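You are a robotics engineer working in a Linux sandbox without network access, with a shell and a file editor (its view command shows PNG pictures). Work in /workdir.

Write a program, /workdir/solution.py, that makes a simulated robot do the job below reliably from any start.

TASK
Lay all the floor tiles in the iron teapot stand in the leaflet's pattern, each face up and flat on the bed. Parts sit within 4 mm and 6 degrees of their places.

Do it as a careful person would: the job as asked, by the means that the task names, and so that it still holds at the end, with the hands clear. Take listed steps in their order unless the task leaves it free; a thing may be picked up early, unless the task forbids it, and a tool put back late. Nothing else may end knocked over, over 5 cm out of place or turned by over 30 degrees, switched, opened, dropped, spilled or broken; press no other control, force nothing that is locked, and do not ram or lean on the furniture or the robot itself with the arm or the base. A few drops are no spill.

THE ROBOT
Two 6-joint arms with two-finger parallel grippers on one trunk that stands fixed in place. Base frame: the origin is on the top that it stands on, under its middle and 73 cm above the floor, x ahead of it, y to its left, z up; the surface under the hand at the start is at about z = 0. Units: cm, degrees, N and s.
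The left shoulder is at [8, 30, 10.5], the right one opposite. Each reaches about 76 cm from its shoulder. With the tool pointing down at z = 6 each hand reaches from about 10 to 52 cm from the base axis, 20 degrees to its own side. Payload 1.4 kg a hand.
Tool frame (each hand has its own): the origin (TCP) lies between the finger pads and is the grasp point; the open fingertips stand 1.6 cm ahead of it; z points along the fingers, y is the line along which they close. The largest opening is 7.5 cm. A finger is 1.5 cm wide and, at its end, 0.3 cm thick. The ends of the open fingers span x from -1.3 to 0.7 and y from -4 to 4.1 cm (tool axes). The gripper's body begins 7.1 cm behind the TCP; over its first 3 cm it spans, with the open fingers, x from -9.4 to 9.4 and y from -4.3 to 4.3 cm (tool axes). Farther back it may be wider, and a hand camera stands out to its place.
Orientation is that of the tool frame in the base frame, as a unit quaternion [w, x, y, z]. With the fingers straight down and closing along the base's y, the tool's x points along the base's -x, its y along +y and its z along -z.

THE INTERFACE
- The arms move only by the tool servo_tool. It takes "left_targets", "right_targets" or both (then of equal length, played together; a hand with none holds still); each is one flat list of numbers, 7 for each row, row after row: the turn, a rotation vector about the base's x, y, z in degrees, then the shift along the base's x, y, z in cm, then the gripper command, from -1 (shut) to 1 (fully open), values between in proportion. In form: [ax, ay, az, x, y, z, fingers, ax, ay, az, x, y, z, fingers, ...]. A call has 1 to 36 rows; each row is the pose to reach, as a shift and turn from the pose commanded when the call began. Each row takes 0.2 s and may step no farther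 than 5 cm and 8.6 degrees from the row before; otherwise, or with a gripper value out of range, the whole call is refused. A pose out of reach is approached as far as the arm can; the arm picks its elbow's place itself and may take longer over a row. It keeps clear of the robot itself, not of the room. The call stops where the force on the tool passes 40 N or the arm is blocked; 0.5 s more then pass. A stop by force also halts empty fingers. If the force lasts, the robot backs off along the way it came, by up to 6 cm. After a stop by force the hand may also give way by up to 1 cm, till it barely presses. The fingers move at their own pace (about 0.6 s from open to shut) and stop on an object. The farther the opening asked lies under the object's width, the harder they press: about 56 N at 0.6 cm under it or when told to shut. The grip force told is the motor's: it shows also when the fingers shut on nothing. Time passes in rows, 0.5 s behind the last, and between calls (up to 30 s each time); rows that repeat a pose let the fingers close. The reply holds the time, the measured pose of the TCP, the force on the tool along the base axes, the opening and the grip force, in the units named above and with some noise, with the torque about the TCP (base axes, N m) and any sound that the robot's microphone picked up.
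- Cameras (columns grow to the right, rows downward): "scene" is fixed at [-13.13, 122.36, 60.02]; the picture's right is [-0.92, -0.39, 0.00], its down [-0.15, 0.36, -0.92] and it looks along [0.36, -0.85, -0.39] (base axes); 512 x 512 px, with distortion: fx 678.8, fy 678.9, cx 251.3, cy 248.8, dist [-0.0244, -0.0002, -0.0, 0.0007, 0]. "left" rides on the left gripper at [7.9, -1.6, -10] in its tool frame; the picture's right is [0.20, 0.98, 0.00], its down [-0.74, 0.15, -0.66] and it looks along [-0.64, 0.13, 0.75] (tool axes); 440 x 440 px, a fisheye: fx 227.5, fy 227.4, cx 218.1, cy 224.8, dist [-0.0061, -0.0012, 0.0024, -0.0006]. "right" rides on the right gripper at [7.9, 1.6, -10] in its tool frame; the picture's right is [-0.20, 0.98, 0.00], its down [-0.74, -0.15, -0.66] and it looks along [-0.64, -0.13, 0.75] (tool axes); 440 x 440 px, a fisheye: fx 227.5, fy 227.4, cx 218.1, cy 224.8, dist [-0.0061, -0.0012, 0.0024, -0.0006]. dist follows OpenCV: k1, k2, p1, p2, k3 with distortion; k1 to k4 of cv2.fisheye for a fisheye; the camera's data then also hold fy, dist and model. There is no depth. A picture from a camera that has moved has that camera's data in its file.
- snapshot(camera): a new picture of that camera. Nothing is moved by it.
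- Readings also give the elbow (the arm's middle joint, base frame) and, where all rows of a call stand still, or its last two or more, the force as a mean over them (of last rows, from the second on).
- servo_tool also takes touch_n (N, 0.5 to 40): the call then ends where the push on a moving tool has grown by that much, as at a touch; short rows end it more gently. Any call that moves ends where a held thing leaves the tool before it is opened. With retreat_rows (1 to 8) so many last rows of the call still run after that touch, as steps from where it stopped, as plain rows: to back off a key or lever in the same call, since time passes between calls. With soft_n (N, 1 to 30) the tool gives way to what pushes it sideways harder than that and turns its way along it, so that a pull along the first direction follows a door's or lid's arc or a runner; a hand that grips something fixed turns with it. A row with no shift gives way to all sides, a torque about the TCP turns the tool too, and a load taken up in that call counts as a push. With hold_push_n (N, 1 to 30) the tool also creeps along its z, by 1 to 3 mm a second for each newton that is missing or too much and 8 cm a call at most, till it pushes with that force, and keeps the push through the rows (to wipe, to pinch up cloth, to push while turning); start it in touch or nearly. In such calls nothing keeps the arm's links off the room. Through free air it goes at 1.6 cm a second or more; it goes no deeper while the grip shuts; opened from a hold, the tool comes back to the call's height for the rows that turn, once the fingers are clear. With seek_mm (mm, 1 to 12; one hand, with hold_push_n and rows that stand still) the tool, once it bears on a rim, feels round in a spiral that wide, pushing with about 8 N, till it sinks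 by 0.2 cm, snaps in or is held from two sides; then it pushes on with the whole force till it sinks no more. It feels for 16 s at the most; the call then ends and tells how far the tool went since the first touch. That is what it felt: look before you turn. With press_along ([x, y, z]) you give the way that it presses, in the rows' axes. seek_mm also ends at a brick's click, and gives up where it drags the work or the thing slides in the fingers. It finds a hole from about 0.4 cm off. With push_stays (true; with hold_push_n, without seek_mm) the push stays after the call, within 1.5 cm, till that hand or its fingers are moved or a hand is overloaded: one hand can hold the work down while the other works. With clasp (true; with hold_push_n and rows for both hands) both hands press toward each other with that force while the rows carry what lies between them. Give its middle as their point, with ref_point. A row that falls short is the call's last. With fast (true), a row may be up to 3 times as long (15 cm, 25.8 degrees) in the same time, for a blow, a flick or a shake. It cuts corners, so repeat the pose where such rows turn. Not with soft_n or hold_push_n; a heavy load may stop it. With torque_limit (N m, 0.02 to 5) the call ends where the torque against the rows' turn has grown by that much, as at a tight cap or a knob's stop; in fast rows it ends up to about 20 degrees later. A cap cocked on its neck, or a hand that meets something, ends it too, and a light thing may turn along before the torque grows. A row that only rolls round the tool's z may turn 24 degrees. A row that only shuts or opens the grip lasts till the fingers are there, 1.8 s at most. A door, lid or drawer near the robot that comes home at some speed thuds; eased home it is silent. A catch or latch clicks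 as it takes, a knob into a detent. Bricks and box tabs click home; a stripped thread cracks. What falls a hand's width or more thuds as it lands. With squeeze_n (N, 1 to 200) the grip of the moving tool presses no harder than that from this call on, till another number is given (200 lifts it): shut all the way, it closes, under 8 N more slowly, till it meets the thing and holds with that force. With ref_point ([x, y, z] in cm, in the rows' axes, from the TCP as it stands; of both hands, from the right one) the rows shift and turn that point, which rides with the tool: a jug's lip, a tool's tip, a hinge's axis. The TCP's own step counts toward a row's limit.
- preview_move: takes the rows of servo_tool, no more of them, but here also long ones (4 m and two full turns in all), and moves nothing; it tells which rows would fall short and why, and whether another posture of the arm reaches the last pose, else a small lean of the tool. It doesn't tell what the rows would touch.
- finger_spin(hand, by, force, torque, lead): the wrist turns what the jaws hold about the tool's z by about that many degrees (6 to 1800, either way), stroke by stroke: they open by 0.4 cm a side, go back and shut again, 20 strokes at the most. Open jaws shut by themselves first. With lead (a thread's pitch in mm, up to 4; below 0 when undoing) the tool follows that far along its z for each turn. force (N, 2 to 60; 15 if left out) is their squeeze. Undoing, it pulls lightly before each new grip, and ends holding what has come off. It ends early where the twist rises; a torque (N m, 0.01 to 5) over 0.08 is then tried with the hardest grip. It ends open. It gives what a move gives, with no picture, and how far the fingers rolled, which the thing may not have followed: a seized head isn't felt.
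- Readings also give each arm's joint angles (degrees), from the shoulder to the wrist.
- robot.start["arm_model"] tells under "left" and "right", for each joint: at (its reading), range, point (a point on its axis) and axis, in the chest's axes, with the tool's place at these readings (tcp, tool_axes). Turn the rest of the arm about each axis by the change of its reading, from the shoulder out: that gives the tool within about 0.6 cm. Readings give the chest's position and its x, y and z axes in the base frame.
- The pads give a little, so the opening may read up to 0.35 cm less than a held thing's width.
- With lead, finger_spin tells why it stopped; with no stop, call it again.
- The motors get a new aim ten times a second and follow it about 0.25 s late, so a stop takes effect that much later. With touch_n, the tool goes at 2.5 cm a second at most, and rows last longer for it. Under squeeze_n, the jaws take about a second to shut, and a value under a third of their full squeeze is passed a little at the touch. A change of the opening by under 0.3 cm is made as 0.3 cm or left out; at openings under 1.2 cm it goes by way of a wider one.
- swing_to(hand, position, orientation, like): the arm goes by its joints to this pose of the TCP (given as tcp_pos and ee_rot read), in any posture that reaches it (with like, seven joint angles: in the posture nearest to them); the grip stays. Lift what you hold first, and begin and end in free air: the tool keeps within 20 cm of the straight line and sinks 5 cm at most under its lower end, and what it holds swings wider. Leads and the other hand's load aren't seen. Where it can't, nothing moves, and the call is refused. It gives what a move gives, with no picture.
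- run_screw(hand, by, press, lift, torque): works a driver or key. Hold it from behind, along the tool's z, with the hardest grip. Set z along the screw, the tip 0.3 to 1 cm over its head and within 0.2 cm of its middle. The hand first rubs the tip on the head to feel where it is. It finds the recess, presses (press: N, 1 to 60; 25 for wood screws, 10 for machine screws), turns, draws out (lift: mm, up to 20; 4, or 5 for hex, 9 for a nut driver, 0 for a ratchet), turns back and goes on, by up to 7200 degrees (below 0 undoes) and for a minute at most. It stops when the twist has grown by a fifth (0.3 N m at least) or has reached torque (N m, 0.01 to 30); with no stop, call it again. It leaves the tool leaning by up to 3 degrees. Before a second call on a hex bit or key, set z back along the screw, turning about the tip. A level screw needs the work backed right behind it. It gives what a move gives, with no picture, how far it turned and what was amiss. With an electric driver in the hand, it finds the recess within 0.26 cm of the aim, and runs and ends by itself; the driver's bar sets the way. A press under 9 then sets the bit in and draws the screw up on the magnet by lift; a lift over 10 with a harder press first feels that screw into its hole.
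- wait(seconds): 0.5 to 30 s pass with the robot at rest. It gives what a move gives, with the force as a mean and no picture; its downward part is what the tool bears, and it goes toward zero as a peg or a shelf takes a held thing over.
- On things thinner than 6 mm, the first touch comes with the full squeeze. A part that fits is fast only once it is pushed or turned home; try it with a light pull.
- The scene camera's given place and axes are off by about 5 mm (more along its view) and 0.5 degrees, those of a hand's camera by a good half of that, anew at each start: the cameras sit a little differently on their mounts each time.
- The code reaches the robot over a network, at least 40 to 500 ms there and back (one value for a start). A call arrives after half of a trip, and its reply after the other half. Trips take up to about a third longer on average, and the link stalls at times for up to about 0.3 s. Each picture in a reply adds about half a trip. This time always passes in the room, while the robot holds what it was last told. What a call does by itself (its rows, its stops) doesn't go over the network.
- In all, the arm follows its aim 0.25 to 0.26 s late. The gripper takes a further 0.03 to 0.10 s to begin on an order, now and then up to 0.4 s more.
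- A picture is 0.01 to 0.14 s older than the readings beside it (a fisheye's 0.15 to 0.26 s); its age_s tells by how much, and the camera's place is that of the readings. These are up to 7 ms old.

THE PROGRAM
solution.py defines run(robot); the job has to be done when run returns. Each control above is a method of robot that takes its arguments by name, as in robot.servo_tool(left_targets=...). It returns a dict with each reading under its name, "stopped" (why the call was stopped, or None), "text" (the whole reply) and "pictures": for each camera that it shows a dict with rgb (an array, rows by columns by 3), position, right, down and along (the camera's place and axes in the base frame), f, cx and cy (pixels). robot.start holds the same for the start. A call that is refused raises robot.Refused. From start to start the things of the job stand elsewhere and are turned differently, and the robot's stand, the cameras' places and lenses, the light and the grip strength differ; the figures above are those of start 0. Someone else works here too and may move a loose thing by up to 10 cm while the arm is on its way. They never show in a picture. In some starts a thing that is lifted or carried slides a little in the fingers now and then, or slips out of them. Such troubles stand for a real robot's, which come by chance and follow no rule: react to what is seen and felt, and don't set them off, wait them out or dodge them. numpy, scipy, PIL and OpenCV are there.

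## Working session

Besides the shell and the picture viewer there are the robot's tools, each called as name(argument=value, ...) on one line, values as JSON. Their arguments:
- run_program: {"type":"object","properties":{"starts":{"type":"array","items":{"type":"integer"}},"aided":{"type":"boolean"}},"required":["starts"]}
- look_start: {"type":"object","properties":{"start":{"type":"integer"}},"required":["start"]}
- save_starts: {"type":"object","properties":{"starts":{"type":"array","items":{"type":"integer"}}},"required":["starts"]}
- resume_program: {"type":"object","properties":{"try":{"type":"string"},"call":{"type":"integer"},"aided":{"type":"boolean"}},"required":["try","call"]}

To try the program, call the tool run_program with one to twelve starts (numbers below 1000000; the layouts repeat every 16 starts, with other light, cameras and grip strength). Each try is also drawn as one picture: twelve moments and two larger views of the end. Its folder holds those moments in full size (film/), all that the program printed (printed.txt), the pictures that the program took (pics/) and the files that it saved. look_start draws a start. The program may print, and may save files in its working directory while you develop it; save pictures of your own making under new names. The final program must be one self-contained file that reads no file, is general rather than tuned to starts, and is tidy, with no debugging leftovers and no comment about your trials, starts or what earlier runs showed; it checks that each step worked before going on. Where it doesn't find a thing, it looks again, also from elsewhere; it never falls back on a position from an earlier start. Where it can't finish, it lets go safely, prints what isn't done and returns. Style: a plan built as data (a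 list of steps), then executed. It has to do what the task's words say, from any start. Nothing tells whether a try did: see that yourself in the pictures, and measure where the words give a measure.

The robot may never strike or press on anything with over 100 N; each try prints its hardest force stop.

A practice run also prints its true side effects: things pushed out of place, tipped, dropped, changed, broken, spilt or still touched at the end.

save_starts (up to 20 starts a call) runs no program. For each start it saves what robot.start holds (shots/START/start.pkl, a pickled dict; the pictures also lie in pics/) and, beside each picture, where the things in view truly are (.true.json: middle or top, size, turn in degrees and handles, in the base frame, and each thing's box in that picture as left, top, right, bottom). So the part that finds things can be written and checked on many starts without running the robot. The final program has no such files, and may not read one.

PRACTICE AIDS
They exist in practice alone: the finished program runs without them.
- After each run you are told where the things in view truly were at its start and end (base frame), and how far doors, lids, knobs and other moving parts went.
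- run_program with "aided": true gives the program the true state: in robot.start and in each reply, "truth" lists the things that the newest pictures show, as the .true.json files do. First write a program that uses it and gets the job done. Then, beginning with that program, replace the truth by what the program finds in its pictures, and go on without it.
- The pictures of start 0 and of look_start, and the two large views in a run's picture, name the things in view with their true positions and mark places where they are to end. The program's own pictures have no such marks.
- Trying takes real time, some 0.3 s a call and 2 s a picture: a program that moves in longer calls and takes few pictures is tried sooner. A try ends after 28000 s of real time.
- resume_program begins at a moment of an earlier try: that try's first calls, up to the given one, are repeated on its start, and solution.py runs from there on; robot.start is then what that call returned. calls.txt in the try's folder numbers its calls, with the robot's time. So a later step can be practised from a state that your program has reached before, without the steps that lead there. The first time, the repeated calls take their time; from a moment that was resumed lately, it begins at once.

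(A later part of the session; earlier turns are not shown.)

```bash
cd /workdir && ls && wc -l src/*.py
```

```text
__pycache__
a1.py
a10.py
a11.py
a12.py
a13.py
a14.py
a15.py
a16.py
a17.py
a18.py
a19.py
a2.py
a20.py
a21.py
a22.py
a23.py
a24.py
a25.py
a26.py
a27.py
a28.py
a29.py
a3.py
a30.py
a31.py
a32.py
a33.py
a34.py
a35.py
a36.py
a37.py
a38.py
a39.py
a4.py
a40.py
a5.py
a6.py
a7.py
a8.py
a9.py
at.py
build.sh
col.pkl
crops.py
dev_drop.py
dev_exp0.py
dev_exp1.py
dev_exp2.py
dev_exp3.py
dev_exp4.py
dev_film.py
dev_gather.py
dev_log.py
dev_roll.py
dev_run.py
dev_state.py
dev_survey.py
e1.py
ed.py
ev.py
exp3.py
fing.pkl
ht.sh
kin.py
lib0.py
lines.py
maps.py
mkres.py
nb.py
o1.txt
o2.txt
ov.py
p1.py
p1.txt
p2.py
p2.txt
p3.py
p4.py
pics
probe_base.py
pv.py
rows.py
rt.py
runs
shots
sj.py
sk.py
sk2.py
sk3.py
sol.py
sol_011.py
solution.py
src
src_011
src_015
src_016
src_018
src_019
src_020
src_024
src_028
src_031
src_033
start0
sup.py
t1.py
t2.py
t3.py
t4.py
t5.py
t6.py
t7.py
t8.py
t9.py
tr.py
v
vis0.py
vis1.py
   153 src/10_geometry.py
   143 src/20_things.py
   176 src/30_arm.py
   261 src/40_vision.py
   453 src/50_world.py
   131 src/55_fallen.py
   254 src/60_motion.py
   354 src/70_choices.py
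   520 src/80_skills.py
    41 src/90_plan.py
  2486 total
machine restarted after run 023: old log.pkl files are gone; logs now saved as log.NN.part
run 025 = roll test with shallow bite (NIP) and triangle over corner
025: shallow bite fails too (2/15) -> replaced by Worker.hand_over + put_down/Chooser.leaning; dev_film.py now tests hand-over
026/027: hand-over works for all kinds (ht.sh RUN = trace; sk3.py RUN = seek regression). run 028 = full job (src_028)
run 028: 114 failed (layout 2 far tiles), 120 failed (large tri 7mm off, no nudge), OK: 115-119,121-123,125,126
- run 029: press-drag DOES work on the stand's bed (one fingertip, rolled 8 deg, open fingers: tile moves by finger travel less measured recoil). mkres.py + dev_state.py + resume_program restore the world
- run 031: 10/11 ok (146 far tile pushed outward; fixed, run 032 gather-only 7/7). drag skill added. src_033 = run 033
```

```bash
cd /workdir && wc -l runs/033_start156/trace.txt runs/033_start161/trace.txt runs/033_start134/trace.txt && python3 tr.py 033/161 | cut -c1-220 | head -120
```

```text
  267 runs/033_start156/trace.txt
  116 runs/033_start161/trace.txt
  291 runs/033_start134/trace.txt
  674 total
033/161  [c GONE ] [c blue 58.5,59.3]
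76 push short 65,37 t35 -5,0 [c blue 58.5,59.4]
96 short l-35: ok
125 push blue 59,59 t35 -5,-2
139 blue l35: ok
168 push small 72,32 t45 -5,0
185 push small 68,31 t35 -5,0
217 push small 64,30 t35 -5,0
231 small l25: ok [c large 83.5,31.0] [261 no hand can get at a large triangle] [c large 83.5,31.0] [269 no hand can get at a large triangle] [c large 83.5,31.0] [277 no hand can get at a large triangle] [c large 83.5,31
```

```bash
cd /workdir && cat runs/033_start161/trace.txt | cut -c1-240 | head -80; cat runs/033_start161/printed.txt | tail -20
```

```text
  48   learn 15 leaflet True stand [40.87 15.22 45.82]18; long border [26.85 37.36 59.89]9; red flower [37.82 55.21 25.67]7; small triangle [26.7  18.1  93.16]8; small triangle [  32.99   26.2  -103.42]10; short border [ 22.32  -3.18 102.08
  65 confirm small triangle [ 58.6   60.42 -96.52]
  68   confirm GONE
  71 confirm blue flower [58.56 59.33 65.67]
  74   confirm blue flower [58.55 59.31 65.79]
  76 push short border [ 64.68  37.42 125.52] left tilt 35 [-5.  0.  0.]
  87   sink []
  92 confirm blue flower [58.52 59.33 65.81]
  96   confirm blue flower [58.5  59.36 65.8 ]
  96 take short border [ 60.96  36.88 121.07] left 0 -35
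 105   sink []
 110   take [-0.09  0.02  0.06 -0.28  0.18  0.07] open 2.06
 110 set_aside [ 40.    37.5  121.07]
 117   sink ['[  3.44  16.21  -1.1    0.81 -14.76] lag [-0.2   1.9   0.11 -0.37 -0.59 -0.2 ]']
 123   let_go 
 125 push blue flower [58.52 59.34 65.72] left tilt 35 [-4.62 -1.91  0.  ]
 134   sink []
 139 take blue flower [55.12 57.31 63.74] left 0 35
 148   sink []
 153   take [ 0.21  0.    0.28 -0.23 -0.25 -0.03] open 4.97
 153 set_aside [32.5  35.   63.74]
 160   sink ['[  8.03  19.63  -1.4    0.58 -27.38] lag [-0.35  1.34  0.38 -0.77  0.32 -0.27]']
 166   let_go 
 168 push small triangle [  72.     31.63 -125.36] left tilt 45 [-5.  0.  0.]
 178   sink []
 185 push small triangle [  67.86   30.96 -113.7 ] left tilt 35 [-5.  0.  0.]
 194   sink []
 199 search_near [78.4  29.54  1.2 ]
 217 push small triangle [  63.72   30.44 -119.16] left tilt 35 [-5.  0.  0.]
 226   sink []
 231 take small triangle [  59.5    30.38 -133.49] left 180 25
 240   sink []
 245   take [ 0.09 -0.03 -0.33 -0.12 -0.24  0.62] open 2.27
 245 set_aside [  37.5    30.   -133.49]
 252   sink ['[  -1.76    9.97   -1.42    0.29 -134.24] lag [-0.18  1.62  0.16 -0.2  -0.27 -0.12]']
 258   let_go 
 258 confirm large triangle [83.47 31.   62.84]
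 261   confirm large triangle [83.46 31.   62.93]
 261 !! fetch the far tiles: no hand can get at a large triangle
 264   find_stand stand [40.88 15.19 45.76]
 266 confirm large triangle [83.47 31.   62.93]
 269   confirm large triangle [83.46 30.99 62.99]
 269 !! fetch the far tiles: no hand can get at a large triangle
 272   find_stand stand [40.88 15.19 45.76]
 274 confirm large triangle [83.47 30.98 62.99]
 277   confirm large triangle [83.46 30.97 63.05]
 277 !! fetch the far tiles: no hand can get at a large triangle
 280   find_stand stand [40.87 15.19 45.77]
 282 confirm large triangle [83.47 30.97 63.05]
 285   confirm large triangle [83.47 30.97 63.06]
 285 !! fetch the far tiles: no hand can get at a large triangle
 288   find_stand stand [40.87 15.19 45.77]
 290 confirm large triangle [83.47 30.97 63.06]
 293   confirm large triangle [83.47 30.96 63.1 ]
 293 !! fetch the far tiles: no hand can get at a large triangle
 296   find_stand stand [40.87 15.19 45.77]
 298 confirm large triangle [83.47 30.97 63.1 ]
 301   confirm large triangle [83.47 30.96 63.15]
 301 !! fetch the far tiles: no hand can get at a large triangle
 304   find_stand stand [40.87 15.19 45.77]
 306 confirm large triangle [83.47 30.96 63.16]
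 309   confirm large triangle [83.47 30.96 63.19]
 309 !! fetch the far tiles: no hand can get at a large triangle
 312   find_stand stand [40.87 15.19 45.77]
 314 confirm large triangle [83.47 30.95 63.19]
 317   confirm large triangle [83.47 30.95 63.23]
 317 !! fetch the far tiles: no hand can get at a large triangle
 320   find_stand stand [40.87 15.19 45.77]
 322 confirm large triangle [83.47 30.95 63.23]
 325   confirm large triangle [83.47 30.95 63.26]
 325 !! fetch the far tiles: no hand can get at a large triangle
 328   find_stand stand [40.87 15.19 45.77]
 330 confirm large triangle [83.47 30.95 63.27]
 333   confirm large triangle [83.47 30.94 63.31]
 333 !! fetch the far tiles: no hand can get at a large triangle
 336   find_stand stand [40.87 15.19 45.77]
 338 confirm large triangle [83.47 30.94 63.31]
 341   confirm large triangle [83.47 30.94 63.34]
 341 !! fetch the far tiles: no hand can get at a large triangle
 344   find_stand stand [40.87 15.19 45.77]
261 fetch the far tiles: no hand can get at a large triangle
269 fetch the far tiles: no hand can get at a large triangle
413 Not done: fetch the far tiles; lay the long border at (0, 4.7); lay the long border at (0, -4.7); lay the shor
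real 1860 cpu 309
```

```bash
cd /workdir && cat src/70_choices.py
```

```text
# ------------------------------------------------------------------------------------ choosing

BITE = 0.32  # how far the visible fingertips reach down a tile's side
BODY_ZONE = 19  # as far ahead as this, the robot's own body may be in a hand's way
FAR_OUT, FULL_STRETCH = 69, 74.5  # distances from an arm's foot
SLACKS = (1.6, 1.1, 0.7)  # how much wider than a tile the fingers open, as room allows
STEP_BACK = shift(6 * Z)  # where the hands wait before and after passing a tile
RUN_UP, NUDGE_GAP = 1.0, 0.45  # a push and a nudge begin this far behind a tile
DRAG_OPENING = 3.0
# The hand's tilts, in degrees.
UPRIGHT = (0, 12, -12)
SLANTED = (*UPRIGHT, 25, -25, 35, -35, 43)
LEANS = (0, 57, -57)
STAND_OFFS = [(7, 0), (8, 20), (12, 35), (22, 45), (35, 55)]  # distances and tilts to look from
PUSHING = (-35, -20, 0, 20, 35, 45, 52, 58, 62, 64, 66, 68)


@dataclass(frozen=True)
class Grip:
    """A way to pinch a tile: across its width, or from a triangle's tip to its long side."""
    arm: Arm
    degrees: int
    tilt: int
    height: float

    def pose(self):
        """The hand in the tile's frame."""
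        depth = BITE if self.tilt in UPRIGHT else 1.3 * BITE
        return level(0, 0, self.degrees * DEG, self.height * (1 - depth / THICK)) @ turn(-self.tilt * DEG * Y)

    def same_as(self, other, kind):
        turned = wrap((self.degrees - other.degrees) * DEG, kind.period)
        return (self.arm, self.tilt) == (other.arm, other.tilt) and abs(turned) < DEG


@dataclass
class Carry:
    """A tile is taken with one grip and set down so that the hand has the other at the goal."""
    tile: Thing
    take: Grip
    leave: Grip
    goal: np.ndarray
    cost: float


@dataclass
class Push:
    """The fingers move from a pose along a stroke, and a thing with them."""
    thing: Thing
    arm: Arm
    start: np.ndarray
    stroke: np.ndarray
    manner: tuple = ()


def width_of(kind):
    return np.ptp(kind.outline[:, 1])


def second_hold(kind, first):
    """Given a hand's pose in the frame of a tile that it holds from the back, that of the other hand."""
    side = np.sign(first[0, 0])
    if len(kind.outline) == 3:  # by its faces, at the short side where the first hand leaves room
        middle = kind.outline[::2].mean(0) * [side, 1]
        return level(*middle, (270 - 45 * side) * DEG, THICK / 2) @ turn(90 * side * DEG * X) @ shift(-0.9 * Z)
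    beside = level(-2.2, 0, 0) if kind.proper in BORDERS else level(0, 0, 90 * DEG)
    return level(0, 0, flatten(first)[2]) @ beside @ turn(np.pi * Y) @ shift(-0.8 * Z)


def ways_out(hand):
    """The poses that draw the fingers from under a leaning tile."""
    away = 4 * hand[:3, 2] * [1, 1, 0.25]
    return shift(away) @ hand, shift(away + 6 * Z) @ hand


class Chooser:
    """Works out which hand can do what."""

    def __init__(self, world, mover):
        self.world, self.mover = world, mover
        self.table = np.array([(0, 0), *(arm.base[:2] for arm in world.arms)])
        self.setbacks, self.random = 0, np.random.default_rng(0)

    def whim(self):
        """A chance addition to a cost, so that a choice that keeps failing gives way to another."""
        return self.random.uniform(0, max(0, self.setbacks - 1))

    def note_table(self):
        """Wherever a thing has lain there is table, and in between too."""
        self.table = np.vstack([self.table, *map(self.world.outline, [self.world.stand, *self.world.loose()])])

    def is_free(self, outline, thing, margin):
        """Whether an outline lies on the table, with a margin to all but the thing."""
        world = self.world
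        others = [*FEET, *(world.outline(other) for other in world.things if thing not in (other, other.bearer))]
        if thing is not world.stand:
            others.append(placed(HANDLES, world.pose(world.stand)))
        return (outside(faces(self.table), outline).max() < 2 and self.from_leaflet(outline) > margin
                and all(gap(outline, other) > margin for other in others))

    def from_leaflet(self, outline):
        leaflet = self.world.leaflet
        return np.inf if leaflet is None else gap(outline, apply(leaflet, LEAFLET[[0, 3, 5, 2]])[:, :2])

    def reach_of(self, frame):
        return min(apart(frame, shift(arm.base)) for arm in self.world.arms)

    def slack(self, grip, kind, frame, room):
        """How much wider than the tile the fingers can open there; zero if they don't fit."""
        q = self.mover.joints_for(grip.arm, frame @ grip.pose())
        return next((more for more in SLACKS if room(q, width_of(kind) + more + 0.3) > 0), 0)

    def grips(self, kind, frame, ignore, tilts=UPRIGHT):
        """The possible grips on a tile that lies at the frame, each with its cost."""
        found = {}
        for arm in self.world.arms:
            room = self.mover.gauge(arm, ignore)
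            for degrees, tilt in product(range(0, 360, 90 if kind.period < 2 else 180), tilts):
                grip = Grip(arm, degrees, tilt, kind.height)
                low, high = (self.mover.joints_for(arm, hand)
                             for hand in (frame @ grip.pose(), above(arm, frame @ grip.pose())))
                slack = low is not None and self.slack(grip, kind, frame, room)
                if slack and room(high, OPEN) > 0:
                    strain = max(0, 50 - low[2] / DEG) / 10 + max(0, abs(low[5]) / DEG - 100) / 10
                    found[grip] = abs(tilt) / 8 + strain - slack + apart(frame, shift(arm.base)) / 30
        return found

    def grips_on(self, tile, tilts=UPRIGHT):
        """The grips that can take a tile from where it lies, each with its cost."""
        frame, opening = self.world.pose(tile), width_of(tile.kind) + SLACKS[0]
        return {grip: cost + 2 * tile.failures[grip] + self.whim()
                for grip, cost in self.grips(tile.kind, frame, [tile], tilts).items()
                if tile.failures[grip] < 2 and (
                    frame[0, 3] > BODY_ZONE or self.mover.gets_to(grip.arm, opening, frame @ grip.pose()))}

    def grips_in(self, slot, offset=0):
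        """The grips that can leave a tile in a slot, were the stand shifted by the offset."""
        stand = self.world.stand
        laid = [tile for tile in self.world.tiles if tile.bearer]
        return self.grips(slot.kind, self.world.pose(stand) @ shift(offset) @ slot.pose, [stand, *laid])

    def out_of_reach(self, offset=0):
        return [slot for slot in PATTERN if not (self.world.tile_in(slot) or self.grips_in(slot, offset))]

    @staticmethod
    def carries(tile, takes, leaves, goal):
        return [Carry(tile, take, leave, goal, takes[take] + leaves[leave])
                for take, leave in product(takes, leaves) if take.same_as(leave, tile.kind)]

    def into(self, slot, tiles):
        """The easiest way to carry one of the tiles straight into the slot, or None."""
        leaves = self.grips_in(slot)
        return cheapest([carry for tile in tiles
                         for carry in self.carries(tile, self.grips_on(tile), leaves, slot.pose)])

    def spots(self, tile, pairs):
        """Free spots on the table for a tile, those first that are handiest for one of the pairs of arms."""
        here, low, high = self.world.pose(tile)[:2, 3], self.table.min(0), self.table.max(0)

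        def bother(spot):
            stretch = min(max(abs(norm(spot - arm.base[:2]) - 29) for arm in pair) for pair in pairs)
            return max(stretch, 6) + 0.15 * norm(spot - here) + max(0, BODY_ZONE - spot[0]) + self.whim()
        grid = np.mgrid[low[0]:high[0]:2.5, low[1]:high[1]:2.5].reshape(2, -1).T if pairs else []
        return (spot for spot in sorted(grid, key=bother)[:300] if self.is_free(spot + rectangle(2, 2), tile, 2))

    def aside(self, tile, takes, wanted=None):
        """A way to a free spot from which the tile can be taken upright, by a wanted grip if given."""
        kind, here = tile.kind, self.world.pose(tile)
        for spot in self.spots(tile, {(take.arm, grip.arm) for take in takes for grip in wanted or takes}):
            found = []
            for yaw in np.arange(0, kind.period - DEG, 30 * DEG):
                goal = level(*spot, flatten(here)[2] + yaw)
                if self.is_free(placed(kind.outline, goal), tile, 2):
                    leaves = self.grips(kind, goal, [tile], {0} | {take.tilt for take in takes})
                    upright = {grip: cost for grip, cost in leaves.items() if grip.tilt in UPRIGHT}
                    onward = cheapest(self.carries(tile, upright, wanted or upright, None))
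                    found += [replace(carry, cost=carry.cost + onward.cost)
                              for carry in self.carries(tile, takes, leaves, goal) if onward]
            if found:
                return cheapest(found)
        return None

    def meeting(self, tile, holds):
        """The pose in the air between the arms in which both hands hold a tile most easily."""
        rooms = {arm: self.mover.gauge(arm, [tile]) for arm in holds}

        def ease(frame, arm):
            near, back = (self.mover.joints_for(arm, frame @ holds[arm] @ step) for step in (np.eye(4), STEP_BACK))
            if min(rooms[arm](q, OPEN) for q in (near, back)) < 1:
                return -np.inf
            return -(1 / (near - JOINT_LOW) + 1 / (JOINT_HIGH - near)).sum()
        across = sum(arm.side * hold[:3, 2] for arm, hold in holds.items())
        facing = turn(unit(np.cross(across, Y)) * np.arccos(unit(across) @ Y))
        frames = [level(ahead, aside, yaw * DEG, 18) @ turn(spin * DEG * Y) @ facing for ahead, aside, yaw, spin
                  in product((22, 28, 34), (0, 8, -8), (0, 30, -30), range(0, 360, 20))]
        return max(frames, key=lambda frame: min(ease(frame, arm) for arm in holds))

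    def leaning(self, tile, hold):
        """A pose of the hand from which the overturned tile in it falls on its back, or None."""
        arm, back = tile.bearer, tile.back * Y if tile.back else Z
        hanging = np.eye(4) if tile.back else inv(hold)
        lean = min((turn(angle * DEG * X) @ hanging for angle in LEANS), key=lambda lean: lean[2, :3] @ back)
        corners = apply(lean, tile.kind.corners)
        foot = np.r_[corners.mean(0)[:2], corners[:, 2].min()]
        ground = (corners - foot)[ConvexHull(corners[:, :2]).vertices, :2]
        room = self.mover.gauge(arm, [tile])
        for spot in self.spots(tile, [(arm,)]) if lean[2, :3] @ back < -0.5 else ():
            for frame in (level(*spot, yaw * DEG) for yaw in self.random.permutation(12) * 30):
                hand = frame @ shift(-foot) @ lean @ hold
                way = hand, *ways_out(hand)
                if (self.is_free(placed(ground, frame), tile, 1.2)
                        and all(room(self.mover.joints_for(arm, stop), arm.opening + 1) > 0 for stop in way)
                        and self.mover.gets_to(arm, arm.opening, *way)):
                    return hand
        return None

    def awkwardness(self, frame):
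        """How badly a tile lies there: near or far, close to the robot's body or behind the leaflet."""
        way_home = np.array([frame[:2, 3], self.nearest_arms(frame[:3, 3])[0].base[:2]])
        return (abs(self.reach_of(frame) - 29) + 2 * max(0, self.reach_of(frame) - FAR_OUT)
                + max(0, BODY_ZONE - frame[0, 3]) + 2 * max(0, 7 - self.from_leaflet(way_home)))

    def strokes(self, tile):
        """The free ways to push a tile: how awkward it then lies, where to begin and the stroke."""
        outline, here = self.world.outline(tile), self.world.pose(tile)
        for angle, length in product(np.arange(16) * np.pi / 8, (1.5, 4.0)):
            along = level(0, 0, angle)[:3, 0]
            there = shift(length * along) @ here
            if self.reach_of(there) < max(self.reach_of(here), FAR_OUT) and all(
                    self.is_free(outline + part * length * along[:2], tile, margin)
                    for part, margin in [(0.4, -0.1), (0.8, -0.1), (1.2, 0.5)]):
                freed = bool(self.grips(tile.kind, there, [tile], SLANTED))
                behind = outline.mean(0) - np.arange(0, 13, 0.1)[:, None] * along[:2]
                tip = behind[np.argmax(outside(faces(outline), behind) > RUN_UP)]
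                tip += np.clip(self.reach_of(level(*tip, 0)) - FULL_STRETCH, 0, 0.6) * along[:2]
                yield self.awkwardness(there) - 3 * freed + self.whim(), tip, (RUN_UP + length) * along

    def push(self, tile):
        """The easiest push that frees a tile for the fingers or brings it nearer, or None."""
        rooms = {arm: self.mover.gauge(arm, [tile]) for arm in self.world.arms}
        options = []
        for (cost, tip, stroke), manner in product(self.strokes(tile), product(rooms, PUSHING, (0, 85, -85))):
            (arm, tilt, roll), across = manner, unit(np.cross(Z, stroke))
            cost += abs(tilt / 45) ** 3 + abs(roll) / 500 + 2 * tile.failures[arm] + 4 * tile.failures[manner]
            for veer in (0, 18, -18, 35, -35):
                start = (level(*tip, bearing(tip - arm.base[:2]) + veer * DEG, 0.9)
                         @ turn(-tilt * DEG * Y) @ turn(roll * DEG * Z))
                slant = across @ start[:3, 2] / start[2, 2]  # the fingers meet the tile above their tips
                start = shift(-0.5 * slant * across) @ start
                options.append((cost + abs(veer) / 40, Push(tile, arm, start, stroke, manner)))
        found = []
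        for cost, push in sorted(options, key=itemgetter(0)):
            q = self.mover.joints_for(push.arm, push.start) if len(found) < 150 else None
            if q is not None:
                way = [shift(part * push.stroke) @ push.start for part in (0, 0.5, 1)]
                way.append(above(push.arm, push.start))
                tight = -min(0, *(rooms[push.arm](self.mover.joints_for(push.arm, hand), 0) for hand in way))
                if tight < 1:
                    found.append((cost + 6 * tight + max(0, 33 - q[2] / DEG) / 4, push))
        return next((push for _, push in sorted(found, key=itemgetter(0))
                     if self.mover.gets_to(push.arm, 0, push.start, shift(push.stroke) @ push.start)), None)

    def nudge(self, tile, wishes):
        """The first wish, a length to push by and a side of the tile, that has room as a push; or None."""
        frame = self.world.pose(tile)
        rooms = {arm: self.mover.gauge(arm) for arm in self.nearest_arms(frame[:3, 3])}
        for length, (a, b, normal) in wishes:
            middle = apply(frame, np.r_[(a + b) / 2, tile.kind.height])
            normal = unit(frame[:3, :3] @ normal * [1, 1, 0])
            for floor, tilt, arm, side in product(FLOORS, UPRIGHT, rooms, (90, -90)):
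                start = (level(*(middle + 0.8 * normal)[:2], bearing(normal) + side * DEG, floor + 0.4)
                         @ turn(tilt * DEG * Y))
                if floor < middle[2] - 0.6 and all(rooms[arm](self.mover.joints_for(arm, hand), 0) > 0
                                                   for hand in (start, above(arm, start))):
                    return Push(tile, arm, start, -(NUDGE_GAP + length) * normal)
        return None

    def squaring(self, tile, goal):
        """A nudge flat on a side of a laid tile, which turns and shifts it toward its goal; or None."""
        ends = sides(placed(tile.kind.outline, inv(self.world.pose(tile)) @ goal))
        wishes = [((a + b - c - d) @ normal[:2] / 2, (a, b, normal))
                  for (a, b, _), (c, d, normal) in zip(sides(tile.kind.outline), ends)]
        return self.nudge(tile, sorted((wish for wish in wishes if wish[0] > -0.05), key=lambda wish: -wish[0]))

    def drag(self, tile, goal):
        """The push of one fingertip on top of a laid tile that shifts it to its goal, or None."""
        middle, stroke = self.world.outline(tile).mean(0), (goal - self.world.pose(tile))[:3, 3]
        rooms = {arm: self.mover.gauge(arm) for arm in self.nearest_arms(goal[:3, 3])}
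        for tilt, arm, side in product(UPRIGHT, rooms, (1, -1)):
            side *= np.sign(np.cross(stroke, goal[:3, 3] - arm.base)[2])  # the lesser turn of the wrist first
            start = (level(*middle, bearing(stroke) + 90 * side * DEG, BED + THICK + 0.4) @ turn(tilt * DEG * Y)
                     @ turn(8 * side * DEG * X) @ shift(side * DRAG_OPENING / 2 * Y))
            if all(rooms[arm](self.mover.joints_for(arm, hand), DRAG_OPENING) > 0
                   for hand in (start, above(arm, start))):
                return Push(tile, arm, start, stroke)
        return None

    def clearing(self, tile):
        """The nudge that gives a fallen tile the most room, or None."""
        world = self.world
        others = [world.outline(other) for other in world.tiles if other is not tile]
        others += [placed(part, world.pose(world.stand)) for part, top in RELIEF if top > BED]

        def cost(wish):
            length, (_, _, normal) = wish
            there = placed(tile.kind.outline, world.pose(tile) @ shift((0.15 - length) * normal))
            return 0.1 * (length + self.whim()) - min(1.2, *(gap(there, other) for other in others))
        return self.nudge(tile, sorted(product(np.arange(0.3, 3, 0.2), sides(tile.kind.outline)), key=cost))

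    def tow(self):
        """The push on the stand's rim or on a laid border that brings most slots within reach, or None."""
        stand = self.world.stand
        borders = [slot.pose[:3, 3] for slot in PATTERN if slot.kind in BORDERS and self.world.tile_in(slot)]
        walls = [side for side in sides(WITHIN_BORDERS[::-1]) if any(side[2] @ at < -1 for at in borders)]
        walls += [*sides(STAND_INSIDE[::-1]), *sides(STAND_OUTSIDE)]

        @cache
        def cost(*offset):
            there = self.world.pose(stand) @ shift(offset)
            return (len(self.out_of_reach(0.7 * np.array(offset))) + 0.02 * self.reach_of(there)
                    + 0.1 * norm(offset) - 1.5 * self.is_free(placed(STAND_OUTSIDE, there), stand, 1))
        return self.nudge(stand, sorted(product((2.0, 4.0), walls), key=lambda wish: cost(*-wish[0] * wish[1][2])))

    def way_in(self, slot):
        """Where a tile is to enter its slot, clear of its neighbours."""
        world = self.world
        stand, outline = world.pose(world.stand), placed(slot.kind.outline, slot.aim)
        others = [placed(tile.kind.outline, inv(stand) @ world.pose(tile)) for tile in world.laid]
        others = [other for other in others + RIM_PARTS if gap(outline, other) < 0.9]

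        def cost(offset):
            tight = [max(0.0, 0.27 - gap(outline + offset, other)) for other in others]
            return 6 * norm(tight) ** 2 + norm(offset) ** 2
        best = minimize(cost, np.zeros(2), method="Powell", options={"xtol": 0.01}).x
        return stand @ shift([*best.clip(-0.6, 0.6), slot.mouth - BED]) @ slot.aim

    def nearest_arms(self, point):
        return sorted(self.world.arms, key=lambda arm: abs(norm(point - arm.base) - 30))

    def viewpoints(self, point):
        """Arms and postures from which a camera sees the point, the nearest first."""
        rooms = {arm: self.mover.gauge(arm) for arm in self.nearest_arms(point)}
        for aside, (distance, tilt), arm, roll in product((0, 7, -7), STAND_OFFS, rooms, (0, 70, -70)):
            hand = (level(*point[:2], bearing(point - arm.base), point[2]) @ shift(aside * Y)
                    @ turn(-tilt * DEG * Y) @ turn(roll * DEG * Z) @ shift([3, 0, distance]))
            q = self.mover.joints_for(arm, hand)
            if rooms[arm](q, OPEN) > 0.5 and not self.world.behind_leaflet(point, hand @ arm.mount):
                yield arm, hand


def cheapest(carries):
    return min(carries, key=lambda carry: carry.cost, default=None)
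```

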